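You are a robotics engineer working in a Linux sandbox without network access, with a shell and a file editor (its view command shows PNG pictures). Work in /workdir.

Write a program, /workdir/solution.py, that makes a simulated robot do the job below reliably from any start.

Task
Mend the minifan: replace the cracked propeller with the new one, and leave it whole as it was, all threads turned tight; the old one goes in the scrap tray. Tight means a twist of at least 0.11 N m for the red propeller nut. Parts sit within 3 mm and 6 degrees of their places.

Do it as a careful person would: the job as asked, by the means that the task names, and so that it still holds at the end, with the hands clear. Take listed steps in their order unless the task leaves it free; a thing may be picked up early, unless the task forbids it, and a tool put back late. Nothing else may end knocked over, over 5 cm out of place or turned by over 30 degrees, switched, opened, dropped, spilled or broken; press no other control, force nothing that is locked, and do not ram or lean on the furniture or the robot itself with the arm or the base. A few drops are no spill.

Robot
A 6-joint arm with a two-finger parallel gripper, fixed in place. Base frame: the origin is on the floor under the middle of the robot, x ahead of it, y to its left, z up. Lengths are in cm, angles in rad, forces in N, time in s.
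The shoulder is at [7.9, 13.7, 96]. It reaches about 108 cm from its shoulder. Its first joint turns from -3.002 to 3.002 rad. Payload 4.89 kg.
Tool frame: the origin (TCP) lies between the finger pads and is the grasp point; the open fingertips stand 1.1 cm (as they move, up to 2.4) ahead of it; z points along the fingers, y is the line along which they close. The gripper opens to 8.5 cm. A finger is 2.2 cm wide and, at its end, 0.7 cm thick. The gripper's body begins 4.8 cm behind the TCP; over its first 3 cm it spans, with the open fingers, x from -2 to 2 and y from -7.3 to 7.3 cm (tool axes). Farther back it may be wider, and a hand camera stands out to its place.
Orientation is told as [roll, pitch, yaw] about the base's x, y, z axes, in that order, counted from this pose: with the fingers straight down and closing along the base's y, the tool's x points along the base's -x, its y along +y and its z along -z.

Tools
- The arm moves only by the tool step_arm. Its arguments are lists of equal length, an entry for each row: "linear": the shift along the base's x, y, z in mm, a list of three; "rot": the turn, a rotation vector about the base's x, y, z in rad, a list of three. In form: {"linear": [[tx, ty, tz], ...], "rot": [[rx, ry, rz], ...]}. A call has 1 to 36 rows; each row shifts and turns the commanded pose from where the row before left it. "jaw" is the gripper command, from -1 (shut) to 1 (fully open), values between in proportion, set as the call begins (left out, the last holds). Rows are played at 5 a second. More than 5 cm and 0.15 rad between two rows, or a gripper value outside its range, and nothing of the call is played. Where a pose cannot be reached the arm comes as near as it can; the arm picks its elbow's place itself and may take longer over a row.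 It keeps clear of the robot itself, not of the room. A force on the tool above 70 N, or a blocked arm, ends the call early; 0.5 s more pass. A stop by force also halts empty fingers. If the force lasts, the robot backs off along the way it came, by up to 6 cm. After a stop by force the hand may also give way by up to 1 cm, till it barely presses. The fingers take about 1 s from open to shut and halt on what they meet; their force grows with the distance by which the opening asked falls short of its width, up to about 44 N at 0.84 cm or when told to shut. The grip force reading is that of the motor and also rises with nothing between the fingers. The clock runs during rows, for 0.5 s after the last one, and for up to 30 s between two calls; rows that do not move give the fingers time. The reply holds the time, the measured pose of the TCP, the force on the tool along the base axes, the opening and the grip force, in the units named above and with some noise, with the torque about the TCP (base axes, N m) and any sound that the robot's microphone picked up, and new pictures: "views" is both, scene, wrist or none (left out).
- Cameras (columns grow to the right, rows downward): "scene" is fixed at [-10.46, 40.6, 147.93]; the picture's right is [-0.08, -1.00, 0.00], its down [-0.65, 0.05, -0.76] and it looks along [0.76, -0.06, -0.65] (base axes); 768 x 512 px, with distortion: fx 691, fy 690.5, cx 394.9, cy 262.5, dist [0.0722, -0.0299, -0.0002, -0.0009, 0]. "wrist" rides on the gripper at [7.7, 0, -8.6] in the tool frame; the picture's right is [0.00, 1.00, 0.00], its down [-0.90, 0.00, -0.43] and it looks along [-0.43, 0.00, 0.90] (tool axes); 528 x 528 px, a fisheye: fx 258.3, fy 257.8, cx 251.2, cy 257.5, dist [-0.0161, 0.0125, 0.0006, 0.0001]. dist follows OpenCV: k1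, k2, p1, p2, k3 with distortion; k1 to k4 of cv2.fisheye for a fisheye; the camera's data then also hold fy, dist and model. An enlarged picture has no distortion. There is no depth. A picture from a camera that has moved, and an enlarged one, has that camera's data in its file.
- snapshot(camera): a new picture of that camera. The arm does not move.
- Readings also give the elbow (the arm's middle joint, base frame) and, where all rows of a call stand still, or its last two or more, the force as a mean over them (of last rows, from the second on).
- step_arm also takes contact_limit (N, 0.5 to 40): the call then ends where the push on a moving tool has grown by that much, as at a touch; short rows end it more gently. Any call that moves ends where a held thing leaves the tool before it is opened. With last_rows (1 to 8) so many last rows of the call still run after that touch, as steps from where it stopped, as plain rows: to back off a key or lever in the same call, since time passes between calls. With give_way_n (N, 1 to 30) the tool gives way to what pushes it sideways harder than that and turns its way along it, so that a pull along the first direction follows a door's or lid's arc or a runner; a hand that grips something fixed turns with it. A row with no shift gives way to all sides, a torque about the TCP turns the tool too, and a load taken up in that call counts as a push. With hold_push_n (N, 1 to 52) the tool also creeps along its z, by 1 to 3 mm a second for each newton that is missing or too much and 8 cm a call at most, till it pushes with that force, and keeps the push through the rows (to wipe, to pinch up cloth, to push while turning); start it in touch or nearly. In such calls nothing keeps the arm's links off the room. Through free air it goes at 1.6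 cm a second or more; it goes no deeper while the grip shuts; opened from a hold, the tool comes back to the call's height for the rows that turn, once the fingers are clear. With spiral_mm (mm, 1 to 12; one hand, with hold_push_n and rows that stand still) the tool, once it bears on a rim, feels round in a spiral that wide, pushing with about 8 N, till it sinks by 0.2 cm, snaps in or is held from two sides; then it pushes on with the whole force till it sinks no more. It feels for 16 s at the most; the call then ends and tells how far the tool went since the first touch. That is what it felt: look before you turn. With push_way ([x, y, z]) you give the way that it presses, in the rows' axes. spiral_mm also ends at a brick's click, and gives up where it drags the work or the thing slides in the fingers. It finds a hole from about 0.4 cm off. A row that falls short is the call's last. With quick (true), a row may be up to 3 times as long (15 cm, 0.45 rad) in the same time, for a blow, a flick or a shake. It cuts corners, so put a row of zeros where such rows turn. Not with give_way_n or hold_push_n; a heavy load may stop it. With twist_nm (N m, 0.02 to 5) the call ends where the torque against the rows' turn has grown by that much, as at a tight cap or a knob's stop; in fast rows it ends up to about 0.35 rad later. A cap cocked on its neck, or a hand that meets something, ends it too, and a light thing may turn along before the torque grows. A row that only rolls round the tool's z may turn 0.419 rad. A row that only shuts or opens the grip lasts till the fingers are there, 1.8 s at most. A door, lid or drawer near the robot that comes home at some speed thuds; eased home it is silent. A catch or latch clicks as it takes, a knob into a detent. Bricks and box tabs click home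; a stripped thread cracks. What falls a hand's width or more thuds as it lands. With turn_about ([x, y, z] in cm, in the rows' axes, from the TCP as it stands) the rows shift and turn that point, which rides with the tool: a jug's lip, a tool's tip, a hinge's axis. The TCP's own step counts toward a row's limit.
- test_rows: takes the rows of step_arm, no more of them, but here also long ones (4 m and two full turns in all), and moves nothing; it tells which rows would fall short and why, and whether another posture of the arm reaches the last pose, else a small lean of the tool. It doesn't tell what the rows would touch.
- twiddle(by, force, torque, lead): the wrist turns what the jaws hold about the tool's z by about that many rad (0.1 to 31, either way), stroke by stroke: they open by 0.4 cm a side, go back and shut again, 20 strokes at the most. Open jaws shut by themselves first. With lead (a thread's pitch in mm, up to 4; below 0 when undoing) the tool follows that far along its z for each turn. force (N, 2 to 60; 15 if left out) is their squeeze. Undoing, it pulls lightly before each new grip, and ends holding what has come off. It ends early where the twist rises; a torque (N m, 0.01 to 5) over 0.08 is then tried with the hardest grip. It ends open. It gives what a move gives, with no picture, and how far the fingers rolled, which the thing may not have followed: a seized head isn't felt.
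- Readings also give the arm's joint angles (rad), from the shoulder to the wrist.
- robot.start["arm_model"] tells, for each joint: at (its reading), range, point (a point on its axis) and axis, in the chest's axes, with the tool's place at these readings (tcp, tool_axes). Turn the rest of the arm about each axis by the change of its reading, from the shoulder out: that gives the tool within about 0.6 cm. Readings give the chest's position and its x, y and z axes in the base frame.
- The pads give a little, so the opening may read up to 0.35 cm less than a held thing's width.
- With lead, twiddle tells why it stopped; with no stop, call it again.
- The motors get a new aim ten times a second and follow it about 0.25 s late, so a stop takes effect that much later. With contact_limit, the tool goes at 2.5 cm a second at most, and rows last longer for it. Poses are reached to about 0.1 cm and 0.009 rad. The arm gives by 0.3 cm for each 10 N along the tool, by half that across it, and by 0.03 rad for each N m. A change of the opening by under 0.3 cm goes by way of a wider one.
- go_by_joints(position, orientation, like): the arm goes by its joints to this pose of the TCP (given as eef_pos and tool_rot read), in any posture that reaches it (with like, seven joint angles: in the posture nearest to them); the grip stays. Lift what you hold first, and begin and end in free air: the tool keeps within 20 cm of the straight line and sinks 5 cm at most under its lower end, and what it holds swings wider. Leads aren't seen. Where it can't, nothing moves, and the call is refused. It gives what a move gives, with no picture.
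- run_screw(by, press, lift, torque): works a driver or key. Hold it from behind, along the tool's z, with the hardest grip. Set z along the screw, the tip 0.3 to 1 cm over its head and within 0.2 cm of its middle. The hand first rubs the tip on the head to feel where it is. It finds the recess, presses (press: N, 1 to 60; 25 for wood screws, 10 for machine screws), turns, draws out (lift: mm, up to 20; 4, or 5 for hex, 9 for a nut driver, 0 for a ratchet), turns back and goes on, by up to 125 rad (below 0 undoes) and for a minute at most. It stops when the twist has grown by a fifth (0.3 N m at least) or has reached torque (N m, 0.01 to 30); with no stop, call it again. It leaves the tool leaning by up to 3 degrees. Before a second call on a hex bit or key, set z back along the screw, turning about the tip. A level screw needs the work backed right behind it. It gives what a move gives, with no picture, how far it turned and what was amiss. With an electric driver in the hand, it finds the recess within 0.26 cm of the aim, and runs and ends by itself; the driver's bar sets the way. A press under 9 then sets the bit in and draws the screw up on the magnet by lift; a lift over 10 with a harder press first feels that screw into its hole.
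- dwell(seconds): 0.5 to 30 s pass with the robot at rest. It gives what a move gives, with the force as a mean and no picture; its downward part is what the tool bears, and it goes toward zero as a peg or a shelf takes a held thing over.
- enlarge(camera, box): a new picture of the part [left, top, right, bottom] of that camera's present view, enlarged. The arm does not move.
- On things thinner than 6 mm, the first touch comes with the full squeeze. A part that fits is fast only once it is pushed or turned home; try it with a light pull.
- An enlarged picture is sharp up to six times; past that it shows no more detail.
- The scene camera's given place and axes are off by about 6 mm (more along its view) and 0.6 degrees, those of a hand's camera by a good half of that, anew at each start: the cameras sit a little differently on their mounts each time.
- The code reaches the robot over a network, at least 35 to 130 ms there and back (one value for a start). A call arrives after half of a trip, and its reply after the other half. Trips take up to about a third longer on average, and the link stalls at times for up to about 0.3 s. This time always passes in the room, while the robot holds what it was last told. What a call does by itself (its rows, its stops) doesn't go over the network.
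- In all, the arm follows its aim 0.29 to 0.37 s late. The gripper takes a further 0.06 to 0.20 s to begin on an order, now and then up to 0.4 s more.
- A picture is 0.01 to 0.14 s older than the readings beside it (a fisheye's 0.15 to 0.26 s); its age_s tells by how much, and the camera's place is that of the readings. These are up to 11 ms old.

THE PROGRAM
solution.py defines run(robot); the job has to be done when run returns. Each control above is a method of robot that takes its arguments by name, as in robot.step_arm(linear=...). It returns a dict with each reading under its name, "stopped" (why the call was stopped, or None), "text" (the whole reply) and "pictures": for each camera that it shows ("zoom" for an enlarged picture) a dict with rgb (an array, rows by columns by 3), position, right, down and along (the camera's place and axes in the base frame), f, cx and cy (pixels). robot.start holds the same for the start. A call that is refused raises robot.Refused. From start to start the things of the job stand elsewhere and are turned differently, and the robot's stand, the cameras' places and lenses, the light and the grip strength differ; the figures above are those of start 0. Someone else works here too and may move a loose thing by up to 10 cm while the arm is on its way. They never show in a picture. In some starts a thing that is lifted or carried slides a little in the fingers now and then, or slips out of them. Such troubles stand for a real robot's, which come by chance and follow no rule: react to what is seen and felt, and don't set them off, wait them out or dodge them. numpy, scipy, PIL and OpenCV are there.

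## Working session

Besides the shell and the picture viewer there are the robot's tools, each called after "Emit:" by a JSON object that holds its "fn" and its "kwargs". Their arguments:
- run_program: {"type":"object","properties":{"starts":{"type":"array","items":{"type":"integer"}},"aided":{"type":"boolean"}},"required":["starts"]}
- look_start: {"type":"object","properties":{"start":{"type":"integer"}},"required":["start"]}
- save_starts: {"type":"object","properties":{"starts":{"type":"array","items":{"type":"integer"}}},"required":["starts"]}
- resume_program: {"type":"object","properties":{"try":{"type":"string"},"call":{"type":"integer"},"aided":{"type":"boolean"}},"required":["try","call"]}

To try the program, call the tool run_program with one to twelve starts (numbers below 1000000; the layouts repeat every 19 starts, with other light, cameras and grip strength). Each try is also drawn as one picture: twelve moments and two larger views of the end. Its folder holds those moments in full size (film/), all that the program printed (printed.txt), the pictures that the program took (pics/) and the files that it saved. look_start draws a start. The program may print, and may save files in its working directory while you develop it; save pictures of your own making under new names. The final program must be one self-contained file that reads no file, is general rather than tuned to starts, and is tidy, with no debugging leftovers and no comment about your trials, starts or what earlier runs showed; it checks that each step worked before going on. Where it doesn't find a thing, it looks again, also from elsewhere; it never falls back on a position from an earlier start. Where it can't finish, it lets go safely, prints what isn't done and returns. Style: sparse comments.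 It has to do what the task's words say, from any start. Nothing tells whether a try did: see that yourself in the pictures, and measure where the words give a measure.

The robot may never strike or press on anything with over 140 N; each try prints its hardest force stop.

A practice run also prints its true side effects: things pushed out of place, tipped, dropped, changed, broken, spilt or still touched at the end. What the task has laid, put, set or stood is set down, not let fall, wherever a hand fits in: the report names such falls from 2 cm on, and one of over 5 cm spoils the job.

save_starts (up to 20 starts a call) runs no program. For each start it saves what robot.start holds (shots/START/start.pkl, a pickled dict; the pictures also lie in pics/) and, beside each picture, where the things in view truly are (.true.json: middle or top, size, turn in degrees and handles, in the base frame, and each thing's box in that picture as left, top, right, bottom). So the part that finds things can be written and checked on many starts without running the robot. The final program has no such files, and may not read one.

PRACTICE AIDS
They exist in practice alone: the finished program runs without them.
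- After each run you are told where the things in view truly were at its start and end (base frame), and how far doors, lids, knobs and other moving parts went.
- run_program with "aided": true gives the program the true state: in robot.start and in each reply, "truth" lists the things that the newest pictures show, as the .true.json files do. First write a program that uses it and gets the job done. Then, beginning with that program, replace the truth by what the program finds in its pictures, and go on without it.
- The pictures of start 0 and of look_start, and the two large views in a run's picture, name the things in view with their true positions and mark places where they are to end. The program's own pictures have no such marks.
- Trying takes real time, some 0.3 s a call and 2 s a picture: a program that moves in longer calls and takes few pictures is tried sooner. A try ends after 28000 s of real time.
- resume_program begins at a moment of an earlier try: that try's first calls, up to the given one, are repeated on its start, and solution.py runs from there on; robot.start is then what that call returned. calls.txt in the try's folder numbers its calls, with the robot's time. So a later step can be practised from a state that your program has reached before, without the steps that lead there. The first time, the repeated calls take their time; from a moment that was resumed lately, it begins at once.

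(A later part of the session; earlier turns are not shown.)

Emit:
{"fn": "run_program", "kwargs": {"starts": [13,14,15,16,17,18]}}

```text
start 13: the program ran to its end; ended at 456 s after 247 calls; force stops 0; side effects: none; picture: runs/027_start13/film.png
truly, at the start (base frame, cm): new propeller middle [71.2, 41.7, 74.1], turned -25.0 degrees; red propeller nut middle [58.3, 56.9, 84.1], turned -45.0 degrees; small wire guard middle [58.3, 56.9, 85.0], turned -45.0 degrees; cracked propeller middle [58.3, 56.6, 81.9], turned -45.0 degrees; scrap tray top [84.5, 28.0, 73.3], turned -45.0 degrees
truly, at the end (base frame, cm): new propeller middle [58.3, 56.5, 81.9], turned -45.0 degrees; red propeller nut middle [58.4, 56.9, 84.1], turned 35.0 degrees; small wire guard middle [58.4, 56.9, 85.0], turned -45.0 degrees; cracked propeller middle [84.2, 27.6, 74.5], turned -72.0 degrees; scrap tray top [84.5, 27.9, 73.3], turned -45.0 degrees; desk minifan middle [58.4, 56.9, 78.4], turned -45.0 degrees; repair board middle [61.9, 50.6, 72.4], turned -45.0 degrees; steel parts dish middle [64.3, 74.3, 73.3], turned -45.0 degrees
truly, parts that move: left table drawer slides from 0 (shut) to 300 (open) mm: 0 at the start, 0 to 0 on the way, 0 at the end; right table drawer slides from 0 (shut) to 300 (open) mm: 0 at the start, 0 to 0 on the way, 0 at the end; rim ring clip turns from 0 (shut) to 80 (open) degrees: 80 at the start, 80 to 80 on the way, 80 at the end
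travel<grasp n7 j [38.83,70.13,91.52] y0.96 e[-0.26,0.0,0.19] F[-0.8,-0.6,0.3] T0.00 w6.06  
 424.7 travel<grasp n6 cj [39.0,70.09,81.41] y0.96 e[-0.09,-0.04,0.07] F[0.4,0.5,-0.9] T0.00 w6.06  
  PIC 36 confirm<grasp
    fit confirm<grasp guard [39.14,70.16,77.34] moved [0.05,0.03,-0.0] tilt 0.1 q 0.99 
 425.7 grasp<fetch n1  [39.11,70.13,80.6] y0.96 e[-0.03,-0.02,0.06] F[-0.1,0.0,0.4] T0.00 w6.06  
 427.4 grasp<fetch n5 c [39.19,70.15,78.35] y0.96 e[0.05,-0.01,0.01] F[0.4,0.0,0.1] T0.02 w6.06  
 429.4 grasp<fetch n1 j [39.17,70.16,78.36] y0.96 e[0.03,0.0,0.02] F[0.4,0.3,-0.9] T-0.02 w4.35  
 431.1 fetch<bring_to_fan n5  [38.94,70.16,91.4] y0.96 e[-0.21,0.0,0.01] F[0.1,-0.1,-0.4] T0.01 w4.35  
 432.7 travel<bring_to_fan n5  [47.34,71.25,91.2] y0.88 e[-0.05,0.11,-0.19] F[0.1,0.3,-0.8] T-0.02 w4.35  
  PIC 37 bring_to_fan<mount_guard
    fit bring_to_fan<mount_guard fan [58.4,56.81,84.03] moved [0.08,-0.03,-0.0] tilt 0.0 q 0.68 
 435.2 travel<bring_to_fan n8  [58.25,56.83,90.87] y0.65 e[-0.09,-0.02,-0.29] F[0.4,0.1,-0.2] T-0.01 w4.35  
  PIC 38 check_slide<bring_to_fan
    SLIDE guard [-0.02,0.0,-1.02] tilt 0.0 was [-0.02,0.0,-1.02] true None None
 437.0 travel<bring_to_fan n4  [58.34,56.87,91.06] y0.65 e[0.0,0.02,-0.1] F[0.8,-0.5,-1.3] T-0.01 w4.35  
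 442.5 lower<mount_guard n24 c [58.33,56.85,88.27] y0.65 e[-0.01,0.0,0.61] F[-0.1,0.4,0.7] T0.02 w4.35 row 24: the force on the tool heard: snap
 443.6 release<mount_guard n1 j [58.41,56.85,88.27] y0.65 e[0.07,0.0,-0.0] F[-0.1,0.2,-0.9] T0.01 w5.95  
 445.1 release<mount_guard n4  [58.45,56.82,91.3] y0.65 e[0.09,-0.03,0.03] F[0.9,0.7,1.0] T0.00 w5.95  
 447.6 travel<close_views n9  [58.38,56.83,93.23] y-0.05 e[0.06,-0.0,-0.0] F[0.4,-0.2,0.3] T0.01 w5.95  
  PIC 39 close_views<inspect
 451.2 travel<close_views n14  [58.27,56.88,93.22] y1.35 e[-0.05,0.05,-0.01] F[-0.1,0.1,0.7] T-0.01 w5.95  
  PIC 40 close_views<inspect
    ANY inspect<confirm_seated guard [58.38,56.76,87.2] from [58.3,56.8,87.2] axis [-0.0,-0.0,1.0] tilt 0.3 q 0.86 
    fit inspect<confirm_seated guard [58.39,56.77,87.2] moved [0.01,0.01,-0.0] tilt 0.0 q 0.86 
 453.9 travel<confirm_fan n9 j [58.39,56.92,91.29] y0.65 e[0.07,0.09,-0.04] F[-0.2,0.4,0.4] T0.00 w8.53  
  PIC 41 confirm_fan<confirm_seated
    fit confirm_fan<confirm_seated fan [58.31,56.73,84.03] moved [-0.01,-0.11,0.0] tilt 0.0 q 0.53 
STATE 246 withdraw
 456.4 travel<withdraw n8 j [46.21,47.55,103.21] y0.65 e[-0.19,-0.18,-0.12] F[-0.2,0.5,-0.8] T-0.01 w8.53  
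The minifan is mended.

start 14: the program ran to its end; ended at 461 s after 245 calls; force stops 0; side effects: none; picture: runs/027_start14/film.png
truly, at the start (base frame, cm): new propeller middle [65.7, 49.1, 74.1], turned -45.0 degrees; red propeller nut middle [51.3, 64.0, 84.1], turned -45.0 degrees; small wire guard middle [51.3, 64.0, 85.0], turned -45.0 degrees; cracked propeller middle [51.2, 63.6, 81.9], turned -45.0 degrees; scrap tray top [77.4, 35.0, 73.3], turned -45.0 degrees
truly, at the end (base frame, cm): new propeller middle [51.3, 63.7, 81.9], turned -45.0 degrees; red propeller nut middle [51.3, 64.1, 84.1], turned 43.0 degrees; small wire guard middle [51.3, 64.1, 85.0], turned -45.0 degrees; cracked propeller middle [77.2, 34.7, 74.5], turned -74.0 degrees; scrap tray top [77.4, 35.0, 73.3], turned -45.0 degrees; desk minifan middle [51.3, 64.1, 78.4], turned -45.0 degrees; repair board middle [54.8, 57.6, 72.4], turned -45.0 degrees; steel parts dish middle [57.3, 81.3, 73.3], turned -45.0 degrees
truly, parts that move: left table drawer slides from 0 (shut) to 300 (open) mm: 0 at the start, 0 to 0 on the way, 0 at the end; right table drawer slides from 0 (shut) to 300 (open) mm: 0 at the start, 0 to 0 on the way, 0 at the end; rim ring clip turns from 0 (shut) to 80 (open) degrees: 80 at the start, 80 to 80 on the way, 80 at the end
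p n7 j [31.31,75.73,91.17] y1.08 e[-0.11,-0.01,-0.18] F[0.2,-0.2,0.5] T0.02 w6.05  
 427.3 travel<grasp n6 cj [31.32,75.65,81.45] y1.08 e[-0.1,-0.09,0.09] F[0.2,0.4,0.1] T0.02 w6.05  
  PIC 36 confirm<grasp
    fit confirm<grasp guard [31.44,75.75,77.36] moved [0.02,0.01,-0.0] tilt 0.1 q 0.97 
 428.4 grasp<fetch n1  [31.37,75.79,80.59] y1.08 e[-0.07,0.04,0.03] F[-1.1,0.4,-0.9] T0.00 w6.05  
 430.1 grasp<fetch n5 c [31.42,75.8,78.3] y1.08 e[-0.02,0.05,-0.06] F[0.0,1.1,-0.7] T-0.01 w6.05  
 432.0 grasp<fetch n1 j [31.4,75.8,78.33] y1.08 e[-0.04,0.04,-0.03] F[-1.1,-0.8,-0.6] T-0.01 w4.40  
 433.7 fetch<bring_to_fan n5  [31.52,75.61,91.44] y1.08 e[0.09,-0.15,0.06] F[0.0,-0.7,-0.7] T0.03 w4.40  
 435.4 travel<bring_to_fan n5  [38.58,76.59,91.27] y1.01 e[0.05,-0.17,-0.11] F[0.1,0.0,-0.4] T-0.03 w4.40  
  PIC 37 bring_to_fan<mount_guard
    fit bring_to_fan<mount_guard fan [51.29,64.07,84.05] moved [0.06,0.07,0.0] tilt 0.0 q 0.71 
 437.7 travel<bring_to_fan n7  [51.46,64.14,91.13] y0.78 e[0.21,0.12,0.0] F[0.4,0.8,-0.2] T0.00 w4.40  
  PIC 38 check_slide<bring_to_fan
    SLIDE guard [-0.02,0.0,-0.97] tilt 0.3 was [-0.02,0.0,-0.97] true None None
 439.5 travel<bring_to_fan n4  [51.45,64.15,91.13] y0.78 e[0.2,0.13,0.0] F[-0.2,-0.4,-0.9] T0.01 w4.40  
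 444.9 lower<mount_guard n24 c [51.25,64.01,88.22] y0.78 e[-0.0,-0.01,0.59] F[-1.0,-1.0,0.8] T-0.01 w4.40 row 24: the force on the tool heard: snap
 446.2 release<mount_guard n1 j [51.34,64.15,88.23] y0.78 e[0.08,0.13,0.01] F[0.0,-0.1,-0.5] T-0.01 w5.99  
 447.7 release<mount_guard n4  [51.34,64.07,91.29] y0.78 e[0.04,0.0,0.07] F[-0.6,-0.5,0.2] T0.00 w5.99  
 450.2 travel<close_views n9  [51.2,64.01,93.24] y0.08 e[-0.03,0.0,-0.01] F[-0.1,0.0,0.5] T0.00 w5.99  
  PIC 39 close_views<inspect
 453.8 travel<close_views n14  [51.29,63.95,93.26] y1.48 e[0.06,-0.06,0.01] F[0.1,0.3,0.4] T-0.01 w5.99  
  PIC 40 close_views<inspect
    ANY inspect<confirm_seated guard [51.22,64.01,87.28] from [51.2,64.0,87.3] axis [-0.01,-0.01,1.0] tilt 0.6 q 0.82 
    fit inspect<confirm_seated guard [51.25,64.03,87.29] moved [0.02,0.03,0.01] tilt 0.0 q 0.82 
 459.0 travel<confirm_fan n9 j [51.15,63.98,91.28] y0.78 e[-0.08,-0.03,-0.07] F[-0.5,-0.4,0.4] T0.04 w8.48  
  PIC 41 confirm_fan<confirm_seated
    fit confirm_fan<confirm_seated fan [51.17,63.99,84.05] moved [-0.07,-0.02,0.0] tilt 0.0 q 0.52 
STATE 244 withdraw
 461.4 travel<withdraw n8 j [40.53,53.31,103.37] y0.78 e[-0.08,-0.11,0.02] F[-0.5,-1.1,0.0] T-0.02 w8.48  
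The minifan is mended.

start 15: the program ran to its end; ended at 509 s after 256 calls; force stops 0; side effects: none; picture: runs/027_start15/film.png
truly, at the start (base frame, cm): new propeller middle [72.8, 56.2, 74.1], turned -45.0 degrees; red propeller nut middle [58.3, 71.1, 84.1], turned -45.0 degrees; small wire guard middle [58.3, 71.1, 85.0], turned -45.0 degrees; cracked propeller middle [58.3, 70.7, 81.9], turned -45.0 degrees; scrap tray top [84.5, 42.1, 73.3], turned -45.0 degrees
truly, at the end (base frame, cm): new propeller middle [58.4, 70.7, 81.9], turned -45.0 degrees; red propeller nut middle [58.5, 71.0, 84.1], turned 47.0 degrees; small wire guard middle [58.5, 71.0, 85.0], turned -42.0 degrees; cracked propeller middle [84.3, 41.8, 74.5], turned -70.0 degrees; scrap tray top [84.5, 42.1, 73.3], turned -45.0 degrees; desk minifan middle [58.5, 71.0, 78.4], turned -44.0 degrees; repair board middle [61.9, 64.7, 72.4], turned -45.0 degrees; steel parts dish middle [64.3, 88.4, 73.3], turned -45.0 degrees
truly, parts that move: left table drawer slides from 0 (shut) to 300 (open) mm: 0 at the start, 0 to 0 on the way, 0 at the end; right table drawer slides from 0 (shut) to 300 (open) mm: 0 at the start, 0 to 0 on the way, 0 at the end; rim ring clip turns from 0 (shut) to 80 (open) degrees: 80 at the start, 80 to 80 on the way, 80 at the end

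STATE 234 mount_guard
 466.0 travel<grasp n7 j [38.48,81.73,91.4] y1.04 e[0.07,0.1,0.04] F[-0.6,0.7,-0.1] T-0.02 w6.01  
 471.4 travel<grasp n6 cj [38.46,81.56,81.49] y1.04 e[0.05,-0.07,0.13] F[-0.1,0.8,0.9] T-0.03 w6.01  
  PIC 42 confirm<grasp
    fit confirm<grasp guard [38.45,81.65,77.36] moved [0.04,0.02,-0.0] tilt 0.0 q 0.98 
 472.5 grasp<fetch n1  [38.45,81.63,80.63] y1.04 e[-0.0,-0.02,0.07] F[-0.1,-0.3,-0.3] T-0.03 w6.01  
 474.3 grasp<fetch n5 c [38.52,81.65,78.33] y1.04 e[0.07,0.0,-0.03] F[0.6,0.2,0.2] T0.01 w6.01  
 476.6 grasp<fetch n1 j [38.46,81.7,78.4] y1.04 e[-0.0,0.05,0.04] F[0.0,0.5,0.2] T0.00 w4.38  
 478.4 fetch<bring_to_fan n5  [38.37,81.66,91.25] y1.04 e[-0.09,0.0,-0.13] F[0.5,-0.4,-0.4] T0.03 w4.38  
 480.2 travel<bring_to_fan n5  [44.66,81.22,91.43] y0.99 e[0.03,-0.14,0.05] F[0.6,0.8,-1.2] T0.00 w4.38  
  PIC 43 bring_to_fan<mount_guard
    fit bring_to_fan<mount_guard fan [58.58,71.06,84.06] moved [0.11,0.04,0.0] tilt 0.0 q 0.70 
 482.6 travel<bring_to_fan n7  [58.55,71.02,91.42] y0.79 e[0.04,-0.04,0.22] F[0.1,0.0,-0.3] T-0.01 w4.38  
  PIC 44 check_slide<bring_to_fan
    SLIDE guard [-0.05,0.0,-1.04] tilt 0.1 was [-0.05,0.0,-1.04] true None None
 484.5 travel<bring_to_fan n4  [58.53,71.07,91.34] y0.79 e[0.02,0.01,0.14] F[0.2,-0.2,-0.9] T-0.02 w4.38  
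 490.1 lower<mount_guard n24 c [58.51,71.06,88.28] y0.79 e[0.0,-0.0,0.58] F[-0.7,-1.1,10.4] T0.03 w4.38  heard: snap
 492.4 release<mount_guard n1 j [58.51,71.06,88.28] y0.79 e[0.0,-0.0,0.58] F[-0.5,0.4,0.7] T-0.02 w6.05  
 493.9 release<mount_guard n4  [58.51,71.16,90.57] y0.79 e[0.01,0.1,-0.19] F[0.1,-0.2,1.1] T0.03 w6.05  
 496.5 travel<close_views n9  [58.38,70.99,93.11] y0.08 e[-0.09,-0.04,-0.15] F[0.3,-0.5,0.0] T0.01 w6.05  
  PIC 45 close_views<inspect
 500.3 travel<close_views n14  [58.49,70.94,93.05] y1.48 e[0.02,-0.09,-0.21] F[-0.1,0.4,0.5] T0.02 w6.05  
  PIC 46 close_views<inspect
    ANY inspect<confirm_seated guard [58.49,71.02,87.19] from [58.5,71.0,87.3] axis [-0.0,-0.0,1.0] tilt 0.3 q 0.81 
    fit inspect<confirm_seated guard [58.5,71.04,87.19] moved [0.01,0.01,-0.0] tilt 0.0 q 0.81 
 506.3 travel<confirm_fan n9 j [58.36,71.05,91.24] y0.78 e[-0.11,0.02,-0.12] F[0.1,0.9,0.2] T0.00 w8.50  
  PIC 47 confirm_fan<confirm_seated
    fit confirm_fan<confirm_seated fan [58.46,70.97,84.06] moved [-0.02,-0.06,0.0] tilt 0.0 q 0.57 
STATE 255 withdraw
 508.9 travel<withdraw n8 j [48.08,60.34,103.51] y0.78 e[0.25,-0.12,0.15] F[-0.4,0.3,-0.5] T0.02 w8.50  
The minifan is mended.

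start 16: the program ran to its end; ended at 467 s after 246 calls; force stops 0; side effects: none; picture: runs/027_start16/film.png
truly, at the start (base frame, cm): new propeller middle [65.7, 49.1, 74.1], turned -45.0 degrees; red propeller nut middle [51.3, 64.0, 84.1], turned -45.0 degrees; small wire guard middle [51.3, 64.0, 85.0], turned -45.0 degrees; cracked propeller middle [51.2, 63.6, 81.9], turned -45.0 degrees; scrap tray top [77.4, 35.0, 73.3], turned -45.0 degrees
truly, at the end (base frame, cm): new propeller middle [51.2, 63.6, 81.9], turned -42.0 degrees; red propeller nut middle [51.2, 64.0, 84.1], turned 41.0 degrees; small wire guard middle [51.2, 64.0, 85.0], turned -45.0 degrees; cracked propeller middle [77.1, 34.8, 74.5], turned -70.0 degrees; scrap tray top [77.4, 35.0, 73.3], turned -45.0 degrees; desk minifan middle [51.2, 64.0, 78.4], turned -42.0 degrees; repair board middle [54.8, 57.6, 72.4], turned -45.0 degrees; steel parts dish middle [57.3, 81.3, 73.3], turned -45.0 degrees
truly, parts that move: left table drawer slides from 0 (shut) to 300 (open) mm: 0 at the start, 0 to 0 on the way, 0 at the end; right table drawer slides from 0 (shut) to 300 (open) mm: 0 at the start, 0 to 0 on the way, 0 at the end; rim ring clip turns from 0 (shut) to 80 (open) degrees: 80 at the start, 80 to 80 on the way, 80 at the end
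asp n7 j [31.98,76.84,91.41] y1.08 e[0.04,0.21,0.05] F[-0.1,-0.6,0.5] T-0.01 w6.05  
 430.8 travel<grasp n6 cj [32.21,76.64,81.45] y1.08 e[0.27,0.01,0.09] F[0.8,0.2,-0.6] T0.02 w6.05  
  PIC 36 confirm<grasp
    fit confirm<grasp guard [31.96,76.64,77.36] moved [0.01,0.01,-0.0] tilt 0.0 q 0.99 
 431.9 grasp<fetch n1  [32.11,76.61,80.62] y1.08 e[0.15,-0.03,0.06] F[0.1,-0.1,-0.1] T-0.01 w6.05  
 433.6 grasp<fetch n5 c [31.95,76.75,78.36] y1.08 e[-0.01,0.11,-0.0] F[-0.5,-0.4,-0.4] T0.00 w6.05  
 436.1 grasp<fetch n1 j [31.97,76.71,78.41] y1.08 e[0.01,0.05,0.05] F[0.9,-1.7,2.3] T0.05 w4.41  
 437.8 fetch<bring_to_fan n5  [31.96,76.66,91.45] y1.08 e[0.0,0.0,0.03] F[0.5,0.2,-0.1] T-0.01 w4.41  
 439.5 travel<bring_to_fan n5  [38.52,76.66,91.46] y1.01 e[0.02,-0.03,0.04] F[0.5,1.3,-1.7] T-0.01 w4.41  
  PIC 37 bring_to_fan<mount_guard
    fit bring_to_fan<mount_guard fan [51.2,63.99,84.06] moved [-0.01,0.05,0.0] tilt 0.0 q 0.68 
 442.0 travel<bring_to_fan n8  [51.16,63.92,91.18] y0.78 e[-0.09,-0.06,-0.03] F[-0.1,0.0,-1.3] T0.00 w4.41  
  PIC 38 check_slide<bring_to_fan
    SLIDE guard [-0.06,0.0,-1.05] tilt 0.2 was [-0.06,0.0,-1.05] true None None
 443.8 travel<bring_to_fan n4  [51.15,63.92,91.18] y0.78 e[-0.1,-0.06,-0.03] F[-0.1,0.7,-1.1] T-0.03 w4.41  
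 449.6 lower<mount_guard n24 c [51.25,63.95,88.32] y0.78 e[-0.0,-0.03,0.61] F[0.9,0.2,0.4] T-0.01 w4.41 row 24: the force on the tool heard: snap
 450.9 release<mount_guard n1 j [51.25,63.95,88.32] y0.78 e[-0.0,-0.03,-0.0] F[-0.4,0.3,-0.2] T-0.02 w5.96  
 452.5 release<mount_guard n4  [51.2,64.05,91.31] y0.78 e[-0.06,0.08,-0.01] F[0.0,-1.0,0.1] T-0.01 w5.98  
 455.0 travel<close_views n9  [51.13,63.94,93.16] y0.08 e[-0.07,0.0,-0.1] F[0.3,0.7,0.0] T0.03 w5.98  
  PIC 39 close_views<inspect
 458.6 travel<close_views n14  [51.2,63.87,93.16] y1.49 e[-0.0,-0.07,-0.1] F[0.4,0.2,-0.3] T-0.03 w5.98  
  PIC 40 close_views<inspect
    ANY inspect<confirm_seated guard [51.27,63.94,87.17] from [51.2,63.9,87.3] axis [-0.0,-0.01,1.0] tilt 0.4 q 0.83 
    fit inspect<confirm_seated guard [51.27,63.96,87.18] moved [0.0,0.02,0.01] tilt 0.0 q 0.84 
 464.2 travel<confirm_fan n9 j [51.18,63.97,91.36] y0.78 e[-0.02,0.03,0.0] F[-0.4,-0.9,-0.8] T-0.01 w8.51  
  PIC 41 confirm_fan<confirm_seated
    fit confirm_fan<confirm_seated fan [51.12,63.9,84.06] moved [-0.09,-0.03,0.0] tilt 0.0 q 0.56 
STATE 245 withdraw
 466.6 travel<withdraw n8 j [40.47,53.46,103.51] y0.78 e[-0.11,0.11,0.15] F[-0.6,0.0,0.1] T-0.01 w8.51  
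The minifan is mended.

start 17: the program ran to its end; ended at 496 s after 266 calls; force stops 0; side effects: none; picture: runs/027_start17/film.png
truly, at the start (base frame, cm): new propeller middle [72.8, 56.2, 74.1], turned -45.0 degrees; red propeller nut middle [58.3, 71.1, 84.1], turned -45.0 degrees; small wire guard middle [58.3, 71.1, 85.0], turned -45.0 degrees; cracked propeller middle [58.3, 70.7, 81.9], turned -45.0 degrees; scrap tray top [84.5, 42.1, 73.3], turned -45.0 degrees
truly, at the end (base frame, cm): new propeller middle [58.2, 70.6, 81.9], turned -48.0 degrees; red propeller nut middle [58.3, 71.0, 84.1], turned 32.0 degrees; small wire guard middle [58.3, 71.0, 85.0], turned -45.0 degrees; cracked propeller middle [84.3, 41.7, 74.5], turned -73.0 degrees; scrap tray top [84.5, 42.0, 73.3], turned -45.0 degrees; desk minifan middle [58.3, 71.0, 78.4], turned -48.0 degrees; repair board middle [61.9, 64.7, 72.4], turned -45.0 degrees; steel parts dish middle [64.3, 88.4, 73.3], turned -45.0 degrees
truly, parts that move: left table drawer slides from 0 (shut) to 300 (open) mm: 0 at the start, 0 to 0 on the way, 0 at the end; right table drawer slides from 0 (shut) to 300 (open) mm: 0 at the start, 0 to 0 on the way, 0 at the end; rim ring clip turns from 0 (shut) to 80 (open) degrees: 80 at the start, 80 to 80 on the way, 80 at the end
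j [38.73,81.46,91.46] y1.04 e[0.01,-0.12,0.13] F[0.2,-0.3,0.2] T0.03 w6.04  
 462.1 travel<grasp n6 cj [38.51,81.57,81.31] y1.04 e[-0.21,-0.01,-0.03] F[-0.2,0.6,0.0] T0.00 w6.04  
  PIC 42 confirm<grasp
    fit confirm<grasp guard [38.73,81.56,77.33] moved [0.01,-0.02,-0.0] tilt 0.0 q 0.98 
 463.2 grasp<fetch n1  [38.76,81.52,80.47] y1.04 e[0.03,-0.04,-0.07] F[0.3,-0.5,0.4] T0.03 w6.04  
 464.9 grasp<fetch n5 c [38.85,81.64,78.29] y1.03 e[0.12,0.08,-0.05] F[0.7,0.0,0.3] T0.02 w6.04  
 467.0 grasp<fetch n1 j [38.8,81.64,78.32] y1.04 e[0.05,0.07,-0.01] F[1.5,-0.1,0.0] T-0.01 w4.41  
 468.7 fetch<bring_to_fan n5  [38.97,81.55,91.31] y1.04 e[0.22,-0.03,-0.07] F[0.2,0.0,-1.3] T0.01 w4.41  
 470.4 travel<bring_to_fan n5  [44.45,81.5,91.32] y0.98 e[-0.03,0.05,-0.06] F[-0.1,-0.1,-0.8] T-0.02 w4.41  
  PIC 43 bring_to_fan<mount_guard
    fit bring_to_fan<mount_guard fan [58.25,70.89,84.03] moved [0.0,-0.06,0.0] tilt 0.0 q 0.69 
 472.6 travel<bring_to_fan n7  [58.43,71.02,91.09] y0.78 e[0.11,-0.0,-0.03] F[-0.7,0.0,-1.0] T-0.05 w4.41  
  PIC 44 check_slide<bring_to_fan
    SLIDE guard [-0.09,0.0,-0.99] tilt 0.3 was [-0.09,0.0,-0.99] true None None
 474.4 travel<bring_to_fan n4  [58.33,71.0,91.07] y0.78 e[0.01,-0.02,-0.05] F[-0.7,-0.7,-1.0] T-0.01 w4.41  
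 480.1 lower<mount_guard n24 c [58.29,70.96,88.23] y0.78 e[-0.03,-0.06,0.61] F[-0.8,-0.5,1.1] T-0.01 w4.41 row 24: the force on the tool heard: snap
 481.4 release<mount_guard n1 j [58.29,70.96,88.23] y0.78 e[-0.03,-0.06,-0.0] F[-0.4,0.6,-0.5] T0.02 w5.95  
 482.8 release<mount_guard n4  [58.39,71.14,91.34] y0.78 e[0.07,0.14,0.11] F[-0.9,-0.2,-0.4] T-0.01 w5.95  
 485.3 travel<close_views n9  [58.29,71.0,93.24] y0.09 e[0.04,0.05,0.01] F[0.2,0.4,-0.3] T-0.02 w5.95  
  PIC 45 close_views<inspect
 488.7 travel<close_views n13  [58.2,71.01,93.26] y1.48 e[-0.05,0.06,0.03] F[-0.2,0.6,0.6] T0.00 w5.95  
  PIC 46 close_views<inspect
    ANY inspect<confirm_seated guard [58.28,70.91,87.18] from [58.2,71.0,87.2] axis [-0.0,-0.0,1.0] tilt 0.3 q 0.85 
    fit inspect<confirm_seated guard [58.29,70.92,87.17] moved [0.01,0.01,-0.01] tilt 0.0 q 0.85 
 494.0 travel<confirm_fan n8 j [58.22,71.01,91.26] y0.78 e[-0.03,0.06,-0.07] F[-0.6,0.3,0.7] T0.02 w8.53  
  PIC 47 confirm_fan<confirm_seated
    fit confirm_fan<confirm_seated fan [58.17,70.86,84.03] moved [-0.08,-0.09,0.0] tilt 0.0 q 0.55 
STATE 265 withdraw
 496.4 travel<withdraw n8 j [47.65,60.21,103.23] y0.79 e[0.03,-0.16,-0.1] F[0.7,0.3,0.6] T0.02 w8.53  
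The minifan is mended.

start 18: the program ran to its end; ended at 508 s after 259 calls; force stops 0; side effects: none; picture: runs/027_start18/film.png
truly, at the start (base frame, cm): new propeller middle [72.8, 56.2, 74.1], turned -45.0 degrees; red propeller nut middle [58.3, 71.1, 84.1], turned -45.0 degrees; small wire guard middle [58.3, 71.1, 85.0], turned -45.0 degrees; cracked propeller middle [58.3, 70.7, 81.9], turned -45.0 degrees; scrap tray top [84.5, 42.1, 73.3], turned -45.0 degrees
truly, at the end (base frame, cm): new propeller middle [58.2, 70.7, 81.9], turned -41.0 degrees; red propeller nut middle [58.3, 71.1, 84.1], turned 42.0 degrees; small wire guard middle [58.3, 71.1, 85.0], turned -65.0 degrees; cracked propeller middle [84.2, 41.7, 74.5], turned -66.0 degrees; scrap tray top [84.5, 42.1, 73.3], turned -45.0 degrees; desk minifan middle [58.3, 71.1, 78.4], turned -41.0 degrees; repair board middle [61.9, 64.7, 72.4], turned -45.0 degrees; steel parts dish middle [64.3, 88.4, 73.3], turned -45.0 degrees
truly, parts that move: left table drawer slides from 0 (shut) to 300 (open) mm: 0 at the start, 0 to 0 on the way, 0 at the end; right table drawer slides from 0 (shut) to 300 (open) mm: 0 at the start, 0 to 0 on the way, 0 at the end; rim ring clip turns from 0 (shut) to 80 (open) degrees: 80 at the start, 80 to 80 on the way, 80 at the end
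it confirm<grasp guard [44.87,83.33,77.28] moved [0.01,-0.07,0.0] tilt 0.0 q 0.94 
 470.3 grasp<fetch n1  [44.86,83.46,80.5] y1.38 e[-0.01,0.13,0.02] F[0.7,-0.1,-0.1] T0.01 w6.06  
 472.0 grasp<fetch n5 c [44.95,83.33,78.33] y1.38 e[0.08,0.0,0.05] F[1.2,-0.5,0.2] T-0.02 w6.06  
 474.2 grasp<fetch n1 j [44.95,83.33,78.34] y1.38 e[0.07,0.0,0.05] F[-0.7,-0.9,0.4] T0.06 w4.40  
 475.2 fetch<bring_to_fan n1  [44.85,83.29,78.93] y1.38 e[-0.04,-0.04,0.04] F[0.2,-0.2,-0.7] T-0.02 w4.40  
 476.5 fetch<bring_to_fan n3  [43.27,84.06,80.69] y1.38 e[-0.06,-0.05,-0.04] F[-1.1,0.0,-0.7] T-0.01 w4.40  
 478.3 fetch<bring_to_fan n4  [42.36,82.39,91.33] y1.38 e[-0.19,0.02,-0.07] F[0.1,0.2,-0.4] T0.02 w4.40  
 480.3 travel<bring_to_fan n6  [44.44,81.46,91.31] y0.99 e[-0.05,-0.06,-0.09] F[-0.6,0.3,-0.9] T0.00 w4.40  
  PIC 42 bring_to_fan<mount_guard
    fit bring_to_fan<mount_guard fan [58.22,71.09,84.02] moved [-0.04,0.06,0.0] tilt 0.0 q 0.70 
 482.6 travel<bring_to_fan n7  [58.36,71.09,91.14] y0.78 e[0.09,0.05,-0.04] F[-1.4,-0.9,0.3] T0.01 w4.40  
  PIC 43 check_slide<bring_to_fan
    SLIDE guard [-0.02,0.0,-1.06] tilt 0.1 was [-0.02,0.0,-1.06] true None None
 484.6 travel<bring_to_fan n4  [58.36,71.09,91.14] y0.78 e[0.09,0.05,-0.04] F[0.3,0.1,-0.7] T-0.01 w4.40  
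 490.4 lower<mount_guard n24 c [58.29,71.06,88.24] y0.78 e[0.02,0.02,0.56] F[-0.6,-0.4,0.1] T0.00 w4.40 row 24: the force on the tool heard: snap
 491.7 release<mount_guard n1 j [58.25,71.16,88.25] y0.78 e[-0.03,0.12,0.01] F[0.5,-0.4,0.5] T-0.01 w5.93  
 493.3 release<mount_guard n4  [58.21,71.05,91.12] y0.78 e[-0.06,-0.03,-0.12] F[-0.6,-0.3,0.7] T0.02 w5.99  
 495.8 travel<close_views n9  [58.25,71.06,93.23] y0.08 e[-0.01,0.03,0.01] F[1.1,1.2,1.2] T0.00 w5.99  
  PIC 44 close_views<inspect
 499.5 travel<close_views n14  [58.3,71.07,93.24] y1.48 e[0.04,0.04,0.02] F[-0.7,0.5,-0.5] T0.02 w5.99  
  PIC 45 close_views<inspect
    ANY inspect<confirm_seated guard [58.24,71.02,87.15] from [58.3,71.0,87.2] axis [-0.0,-0.01,1.0] tilt 0.4 q 0.83 
    fit inspect<confirm_seated guard [58.25,71.04,87.15] moved [0.01,0.02,0.01] tilt 0.0 q 0.83 
 505.3 travel<confirm_fan n9 j [58.28,70.99,91.4] y0.78 e[0.02,-0.04,0.08] F[-0.3,0.5,0.3] T0.02 w8.49  
  PIC 46 confirm_fan<confirm_seated
    fit confirm_fan<confirm_seated fan [58.19,71.01,84.02] moved [-0.07,-0.02,0.0] tilt 0.0 q 0.56 
STATE 258 withdraw
 507.8 travel<withdraw n8 j [47.56,60.6,103.16] y0.78 e[-0.08,0.16,-0.16] F[0.0,-0.1,0.5] T0.01 w8.49  
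The minifan is mended.
```

```bash
cd /workdir/runs; for r in 027_start1[3-8]; do echo == $r; grep -n "Trying\|thud\|crack\b" $r/printed.txt | cut -c1-200; grep "fit confirm<scrap_old\|confirm<set_down\|CAL" $r/printed.txt | cut -c1-160; done; ls 027_start18 | head -80
```

```text
== 027_start13
    CAL [58.32,56.88,87.23] q 1.00 [-0.21,0.101,-0.011,-0.005,0.001,0.0] [-0.25,0.4] 
  PIC 11 confirm<set_down
    fit confirm<set_down guard [39.09,70.13,77.34] moved [0.07,-0.14,-0.0] tilt 0.1 q 0.98 
  PIC 14 confirm<set_down
    fit confirm<set_down nut [60.67,40.06,74.83] moved [-0.04,-0.11,-0.0] tilt 0.0 q 1.00 
    fit confirm<scrap_old scrap tray [84.45,27.89,75.13] moved [0.08,-0.23,0.0] tilt 0.0 q 1.00 
  PIC 20 confirm<set_down
    fit confirm<set_down cracked propeller [84.45,27.83,75.73] moved [-0.0,-0.07,0.0] tilt 0.0 q 0.93 
== 027_start14
    CAL [51.24,64.0,87.25] q 0.94 [-0.324,0.379,-0.565,-0.009,0.005,-0.005] [-0.15,0.39] 
  PIC 11 confirm<set_down
    fit confirm<set_down guard [31.41,75.74,77.36] moved [0.02,-0.04,-0.0] tilt 0.1 q 0.96 
  PIC 14 confirm<set_down
    fit confirm<set_down nut [54.47,47.07,74.85] moved [-0.02,-0.0,-0.0] tilt 0.0 q 1.00 
    fit confirm<scrap_old scrap tray [77.42,35.03,75.15] moved [-0.18,-0.4,0.0] tilt 0.0 q 0.98 
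  PIC 20 confirm<set_down
    fit confirm<set_down cracked propeller [77.45,34.98,75.76] moved [0.02,-0.04,0.0] tilt 0.3 q 0.91 
== 027_start15
150:Trying again: the new propeller is not where it was.
    CAL [58.36,71.1,87.26] q 0.96 [-0.419,0.159,-0.662,0.002,0.001,-0.008] [-0.2,0.44] 
  PIC 11 confirm<set_down
    fit confirm<set_down guard [38.41,81.63,77.36] moved [0.07,-0.06,-0.0] tilt 0.0 q 0.99 
  PIC 14 confirm<set_down
    fit confirm<set_down nut [61.34,54.31,74.86] moved [-0.1,-0.08,-0.0] tilt 0.0 q 1.00 
    fit confirm<scrap_old scrap tray [84.5,42.06,75.16] moved [-0.22,-0.02,0.0] tilt 0.0 q 1.00 
  PIC 20 confirm<set_down
    fit confirm<set_down cracked propeller [84.52,42.08,75.76] moved [0.02,0.01,0.0] tilt 0.1 q 0.90 
== 027_start16
    CAL [51.24,64.02,87.26] q 0.97 [0.041,-0.083,0.212,-0.008,-0.009,-0.005] [-0.22,0.47] 
  PIC 11 confirm<set_down
    fit confirm<set_down guard [31.94,76.63,77.36] moved [0.08,-0.0,-0.0] tilt 0.0 q 0.98 
  PIC 14 confirm<set_down
    fit confirm<set_down nut [54.19,47.19,74.86] moved [-0.07,-0.04,-0.0] tilt 0.0 q 1.00 
    fit confirm<scrap_old scrap tray [77.4,35.03,75.16] moved [-0.19,0.35,0.0] tilt 0.0 q 1.00 
  PIC 20 confirm<set_down
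    fit confirm<set_down cracked propeller [77.32,35.07,75.76] moved [-0.07,0.04,0.0] tilt 0.0 q 0.92 
== 027_start17
154:Trying again: the new propeller slipped out of the fingers.
157:Trying again: the arm was stopped on its way.
    CAL [58.36,71.08,87.23] q 0.98 [0.053,0.311,-0.382,-0.008,0.003,0.001] [-0.21,0.47] 
  PIC 11 confirm<set_down
    fit confirm<set_down guard [38.72,81.58,77.33] moved [0.08,0.07,-0.0] tilt 0.0 q 0.98 
  PIC 14 confirm<set_down
    fit confirm<set_down nut [60.89,54.06,74.83] moved [-0.15,-0.16,-0.0] tilt 0.0 q 1.00 
    fit confirm<scrap_old scrap tray [84.48,42.1,75.13] moved [-0.21,0.42,0.0] tilt 0.0 q 1.00 
  PIC 20 confirm<set_down
    fit confirm<set_down cracked propeller [84.51,42.04,75.74] moved [0.04,-0.06,0.0] tilt 0.1 q 0.92 
== 027_start18
263:Trying again: the guard is not where it was.
    CAL [58.28,71.08,87.22] q 0.98 [-0.312,-0.139,-0.107,-0.008,0.002,-0.006] [-0.23,0.46] 
  PIC 11 confirm<set_down
    fit confirm<set_down guard [38.27,81.74,77.32] moved [-0.01,0.08,-0.0] tilt 0.2 q 0.98 
  PIC 14 confirm<set_down
    fit confirm<set_down nut [61.36,54.34,74.82] moved [-0.01,-0.02,-0.0] tilt 0.0 q 1.00 
    fit confirm<scrap_old scrap tray [84.45,42.09,75.12] moved [0.06,-0.29,0.0] tilt 0.0 q 1.00 
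  PIC 20 confirm<set_down
    fit confirm<set_down cracked propeller [84.34,42.01,75.73] moved [-0.11,-0.07,0.0] tilt 0.5 q 0.91 
001_find_guard-survey.pkl
002_find_guard-survey.pkl
003_survey.pkl
004_survey.pkl
005_survey.pkl
006_survey.pkl
007_survey.pkl
008_survey.pkl
009_confirm-grasp.pkl
010_check_slide-set_down.pkl
011_confirm-set_down.pkl
012_confirm-grasp.pkl
013_check_slide-set_down.pkl
014_confirm-set_down.pkl
015_confirm_fan-uncover_old.pkl
016_uncover_old.pkl
017_confirm-grasp.pkl
018_confirm-scrap_old.pkl
019_check_slide-set_down.pkl
020_confirm-set_down.pkl
021_confirm_fan.pkl
022_confirm-grasp.pkl
023_bring_to_fan-mount_new.pkl
024_check_slide-bring_to_fan.pkl
025_close_views-inspect.pkl
026_close_views-inspect.pkl
027_confirm_fan-confirm_seated.pkl
028_confirm-grasp.pkl
029_bring_to_fan-start_nut.pkl
030_check_slide-bring_to_fan.pkl
031_confirm-start_nut.pkl
032_confirm-grasp.pkl
033_close_views-inspect.pkl
034_close_views-inspect.pkl
035_confirm_fan-confirm_seated.pkl
036_confirm-grasp.pkl
037_sweep-search.pkl
038_sweep-search.pkl
039_close_views-inspect.pkl
040_close_views-inspect.pkl
041_confirm-grasp.pkl
042_bring_to_fan-mount_guard.pkl
043_check_slide-bring_to_fan.pkl
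044_close_views-inspect.pkl
045_close_views-inspect.pkl
046_confirm_fan-confirm_seated.pkl
calls.txt
film
film.png
pics
printed.txt
solution.py
state_0_mend.txt
state_105_scrap_old.txt
state_126_mount_new.txt
state_148_start_nut.txt
state_169_tighten_nut.txt
state_18_uncover_old.txt
state_223_mount_guard.txt
state_226_mend.txt
state_226_mount_guard.txt
state_258_withdraw.txt
```

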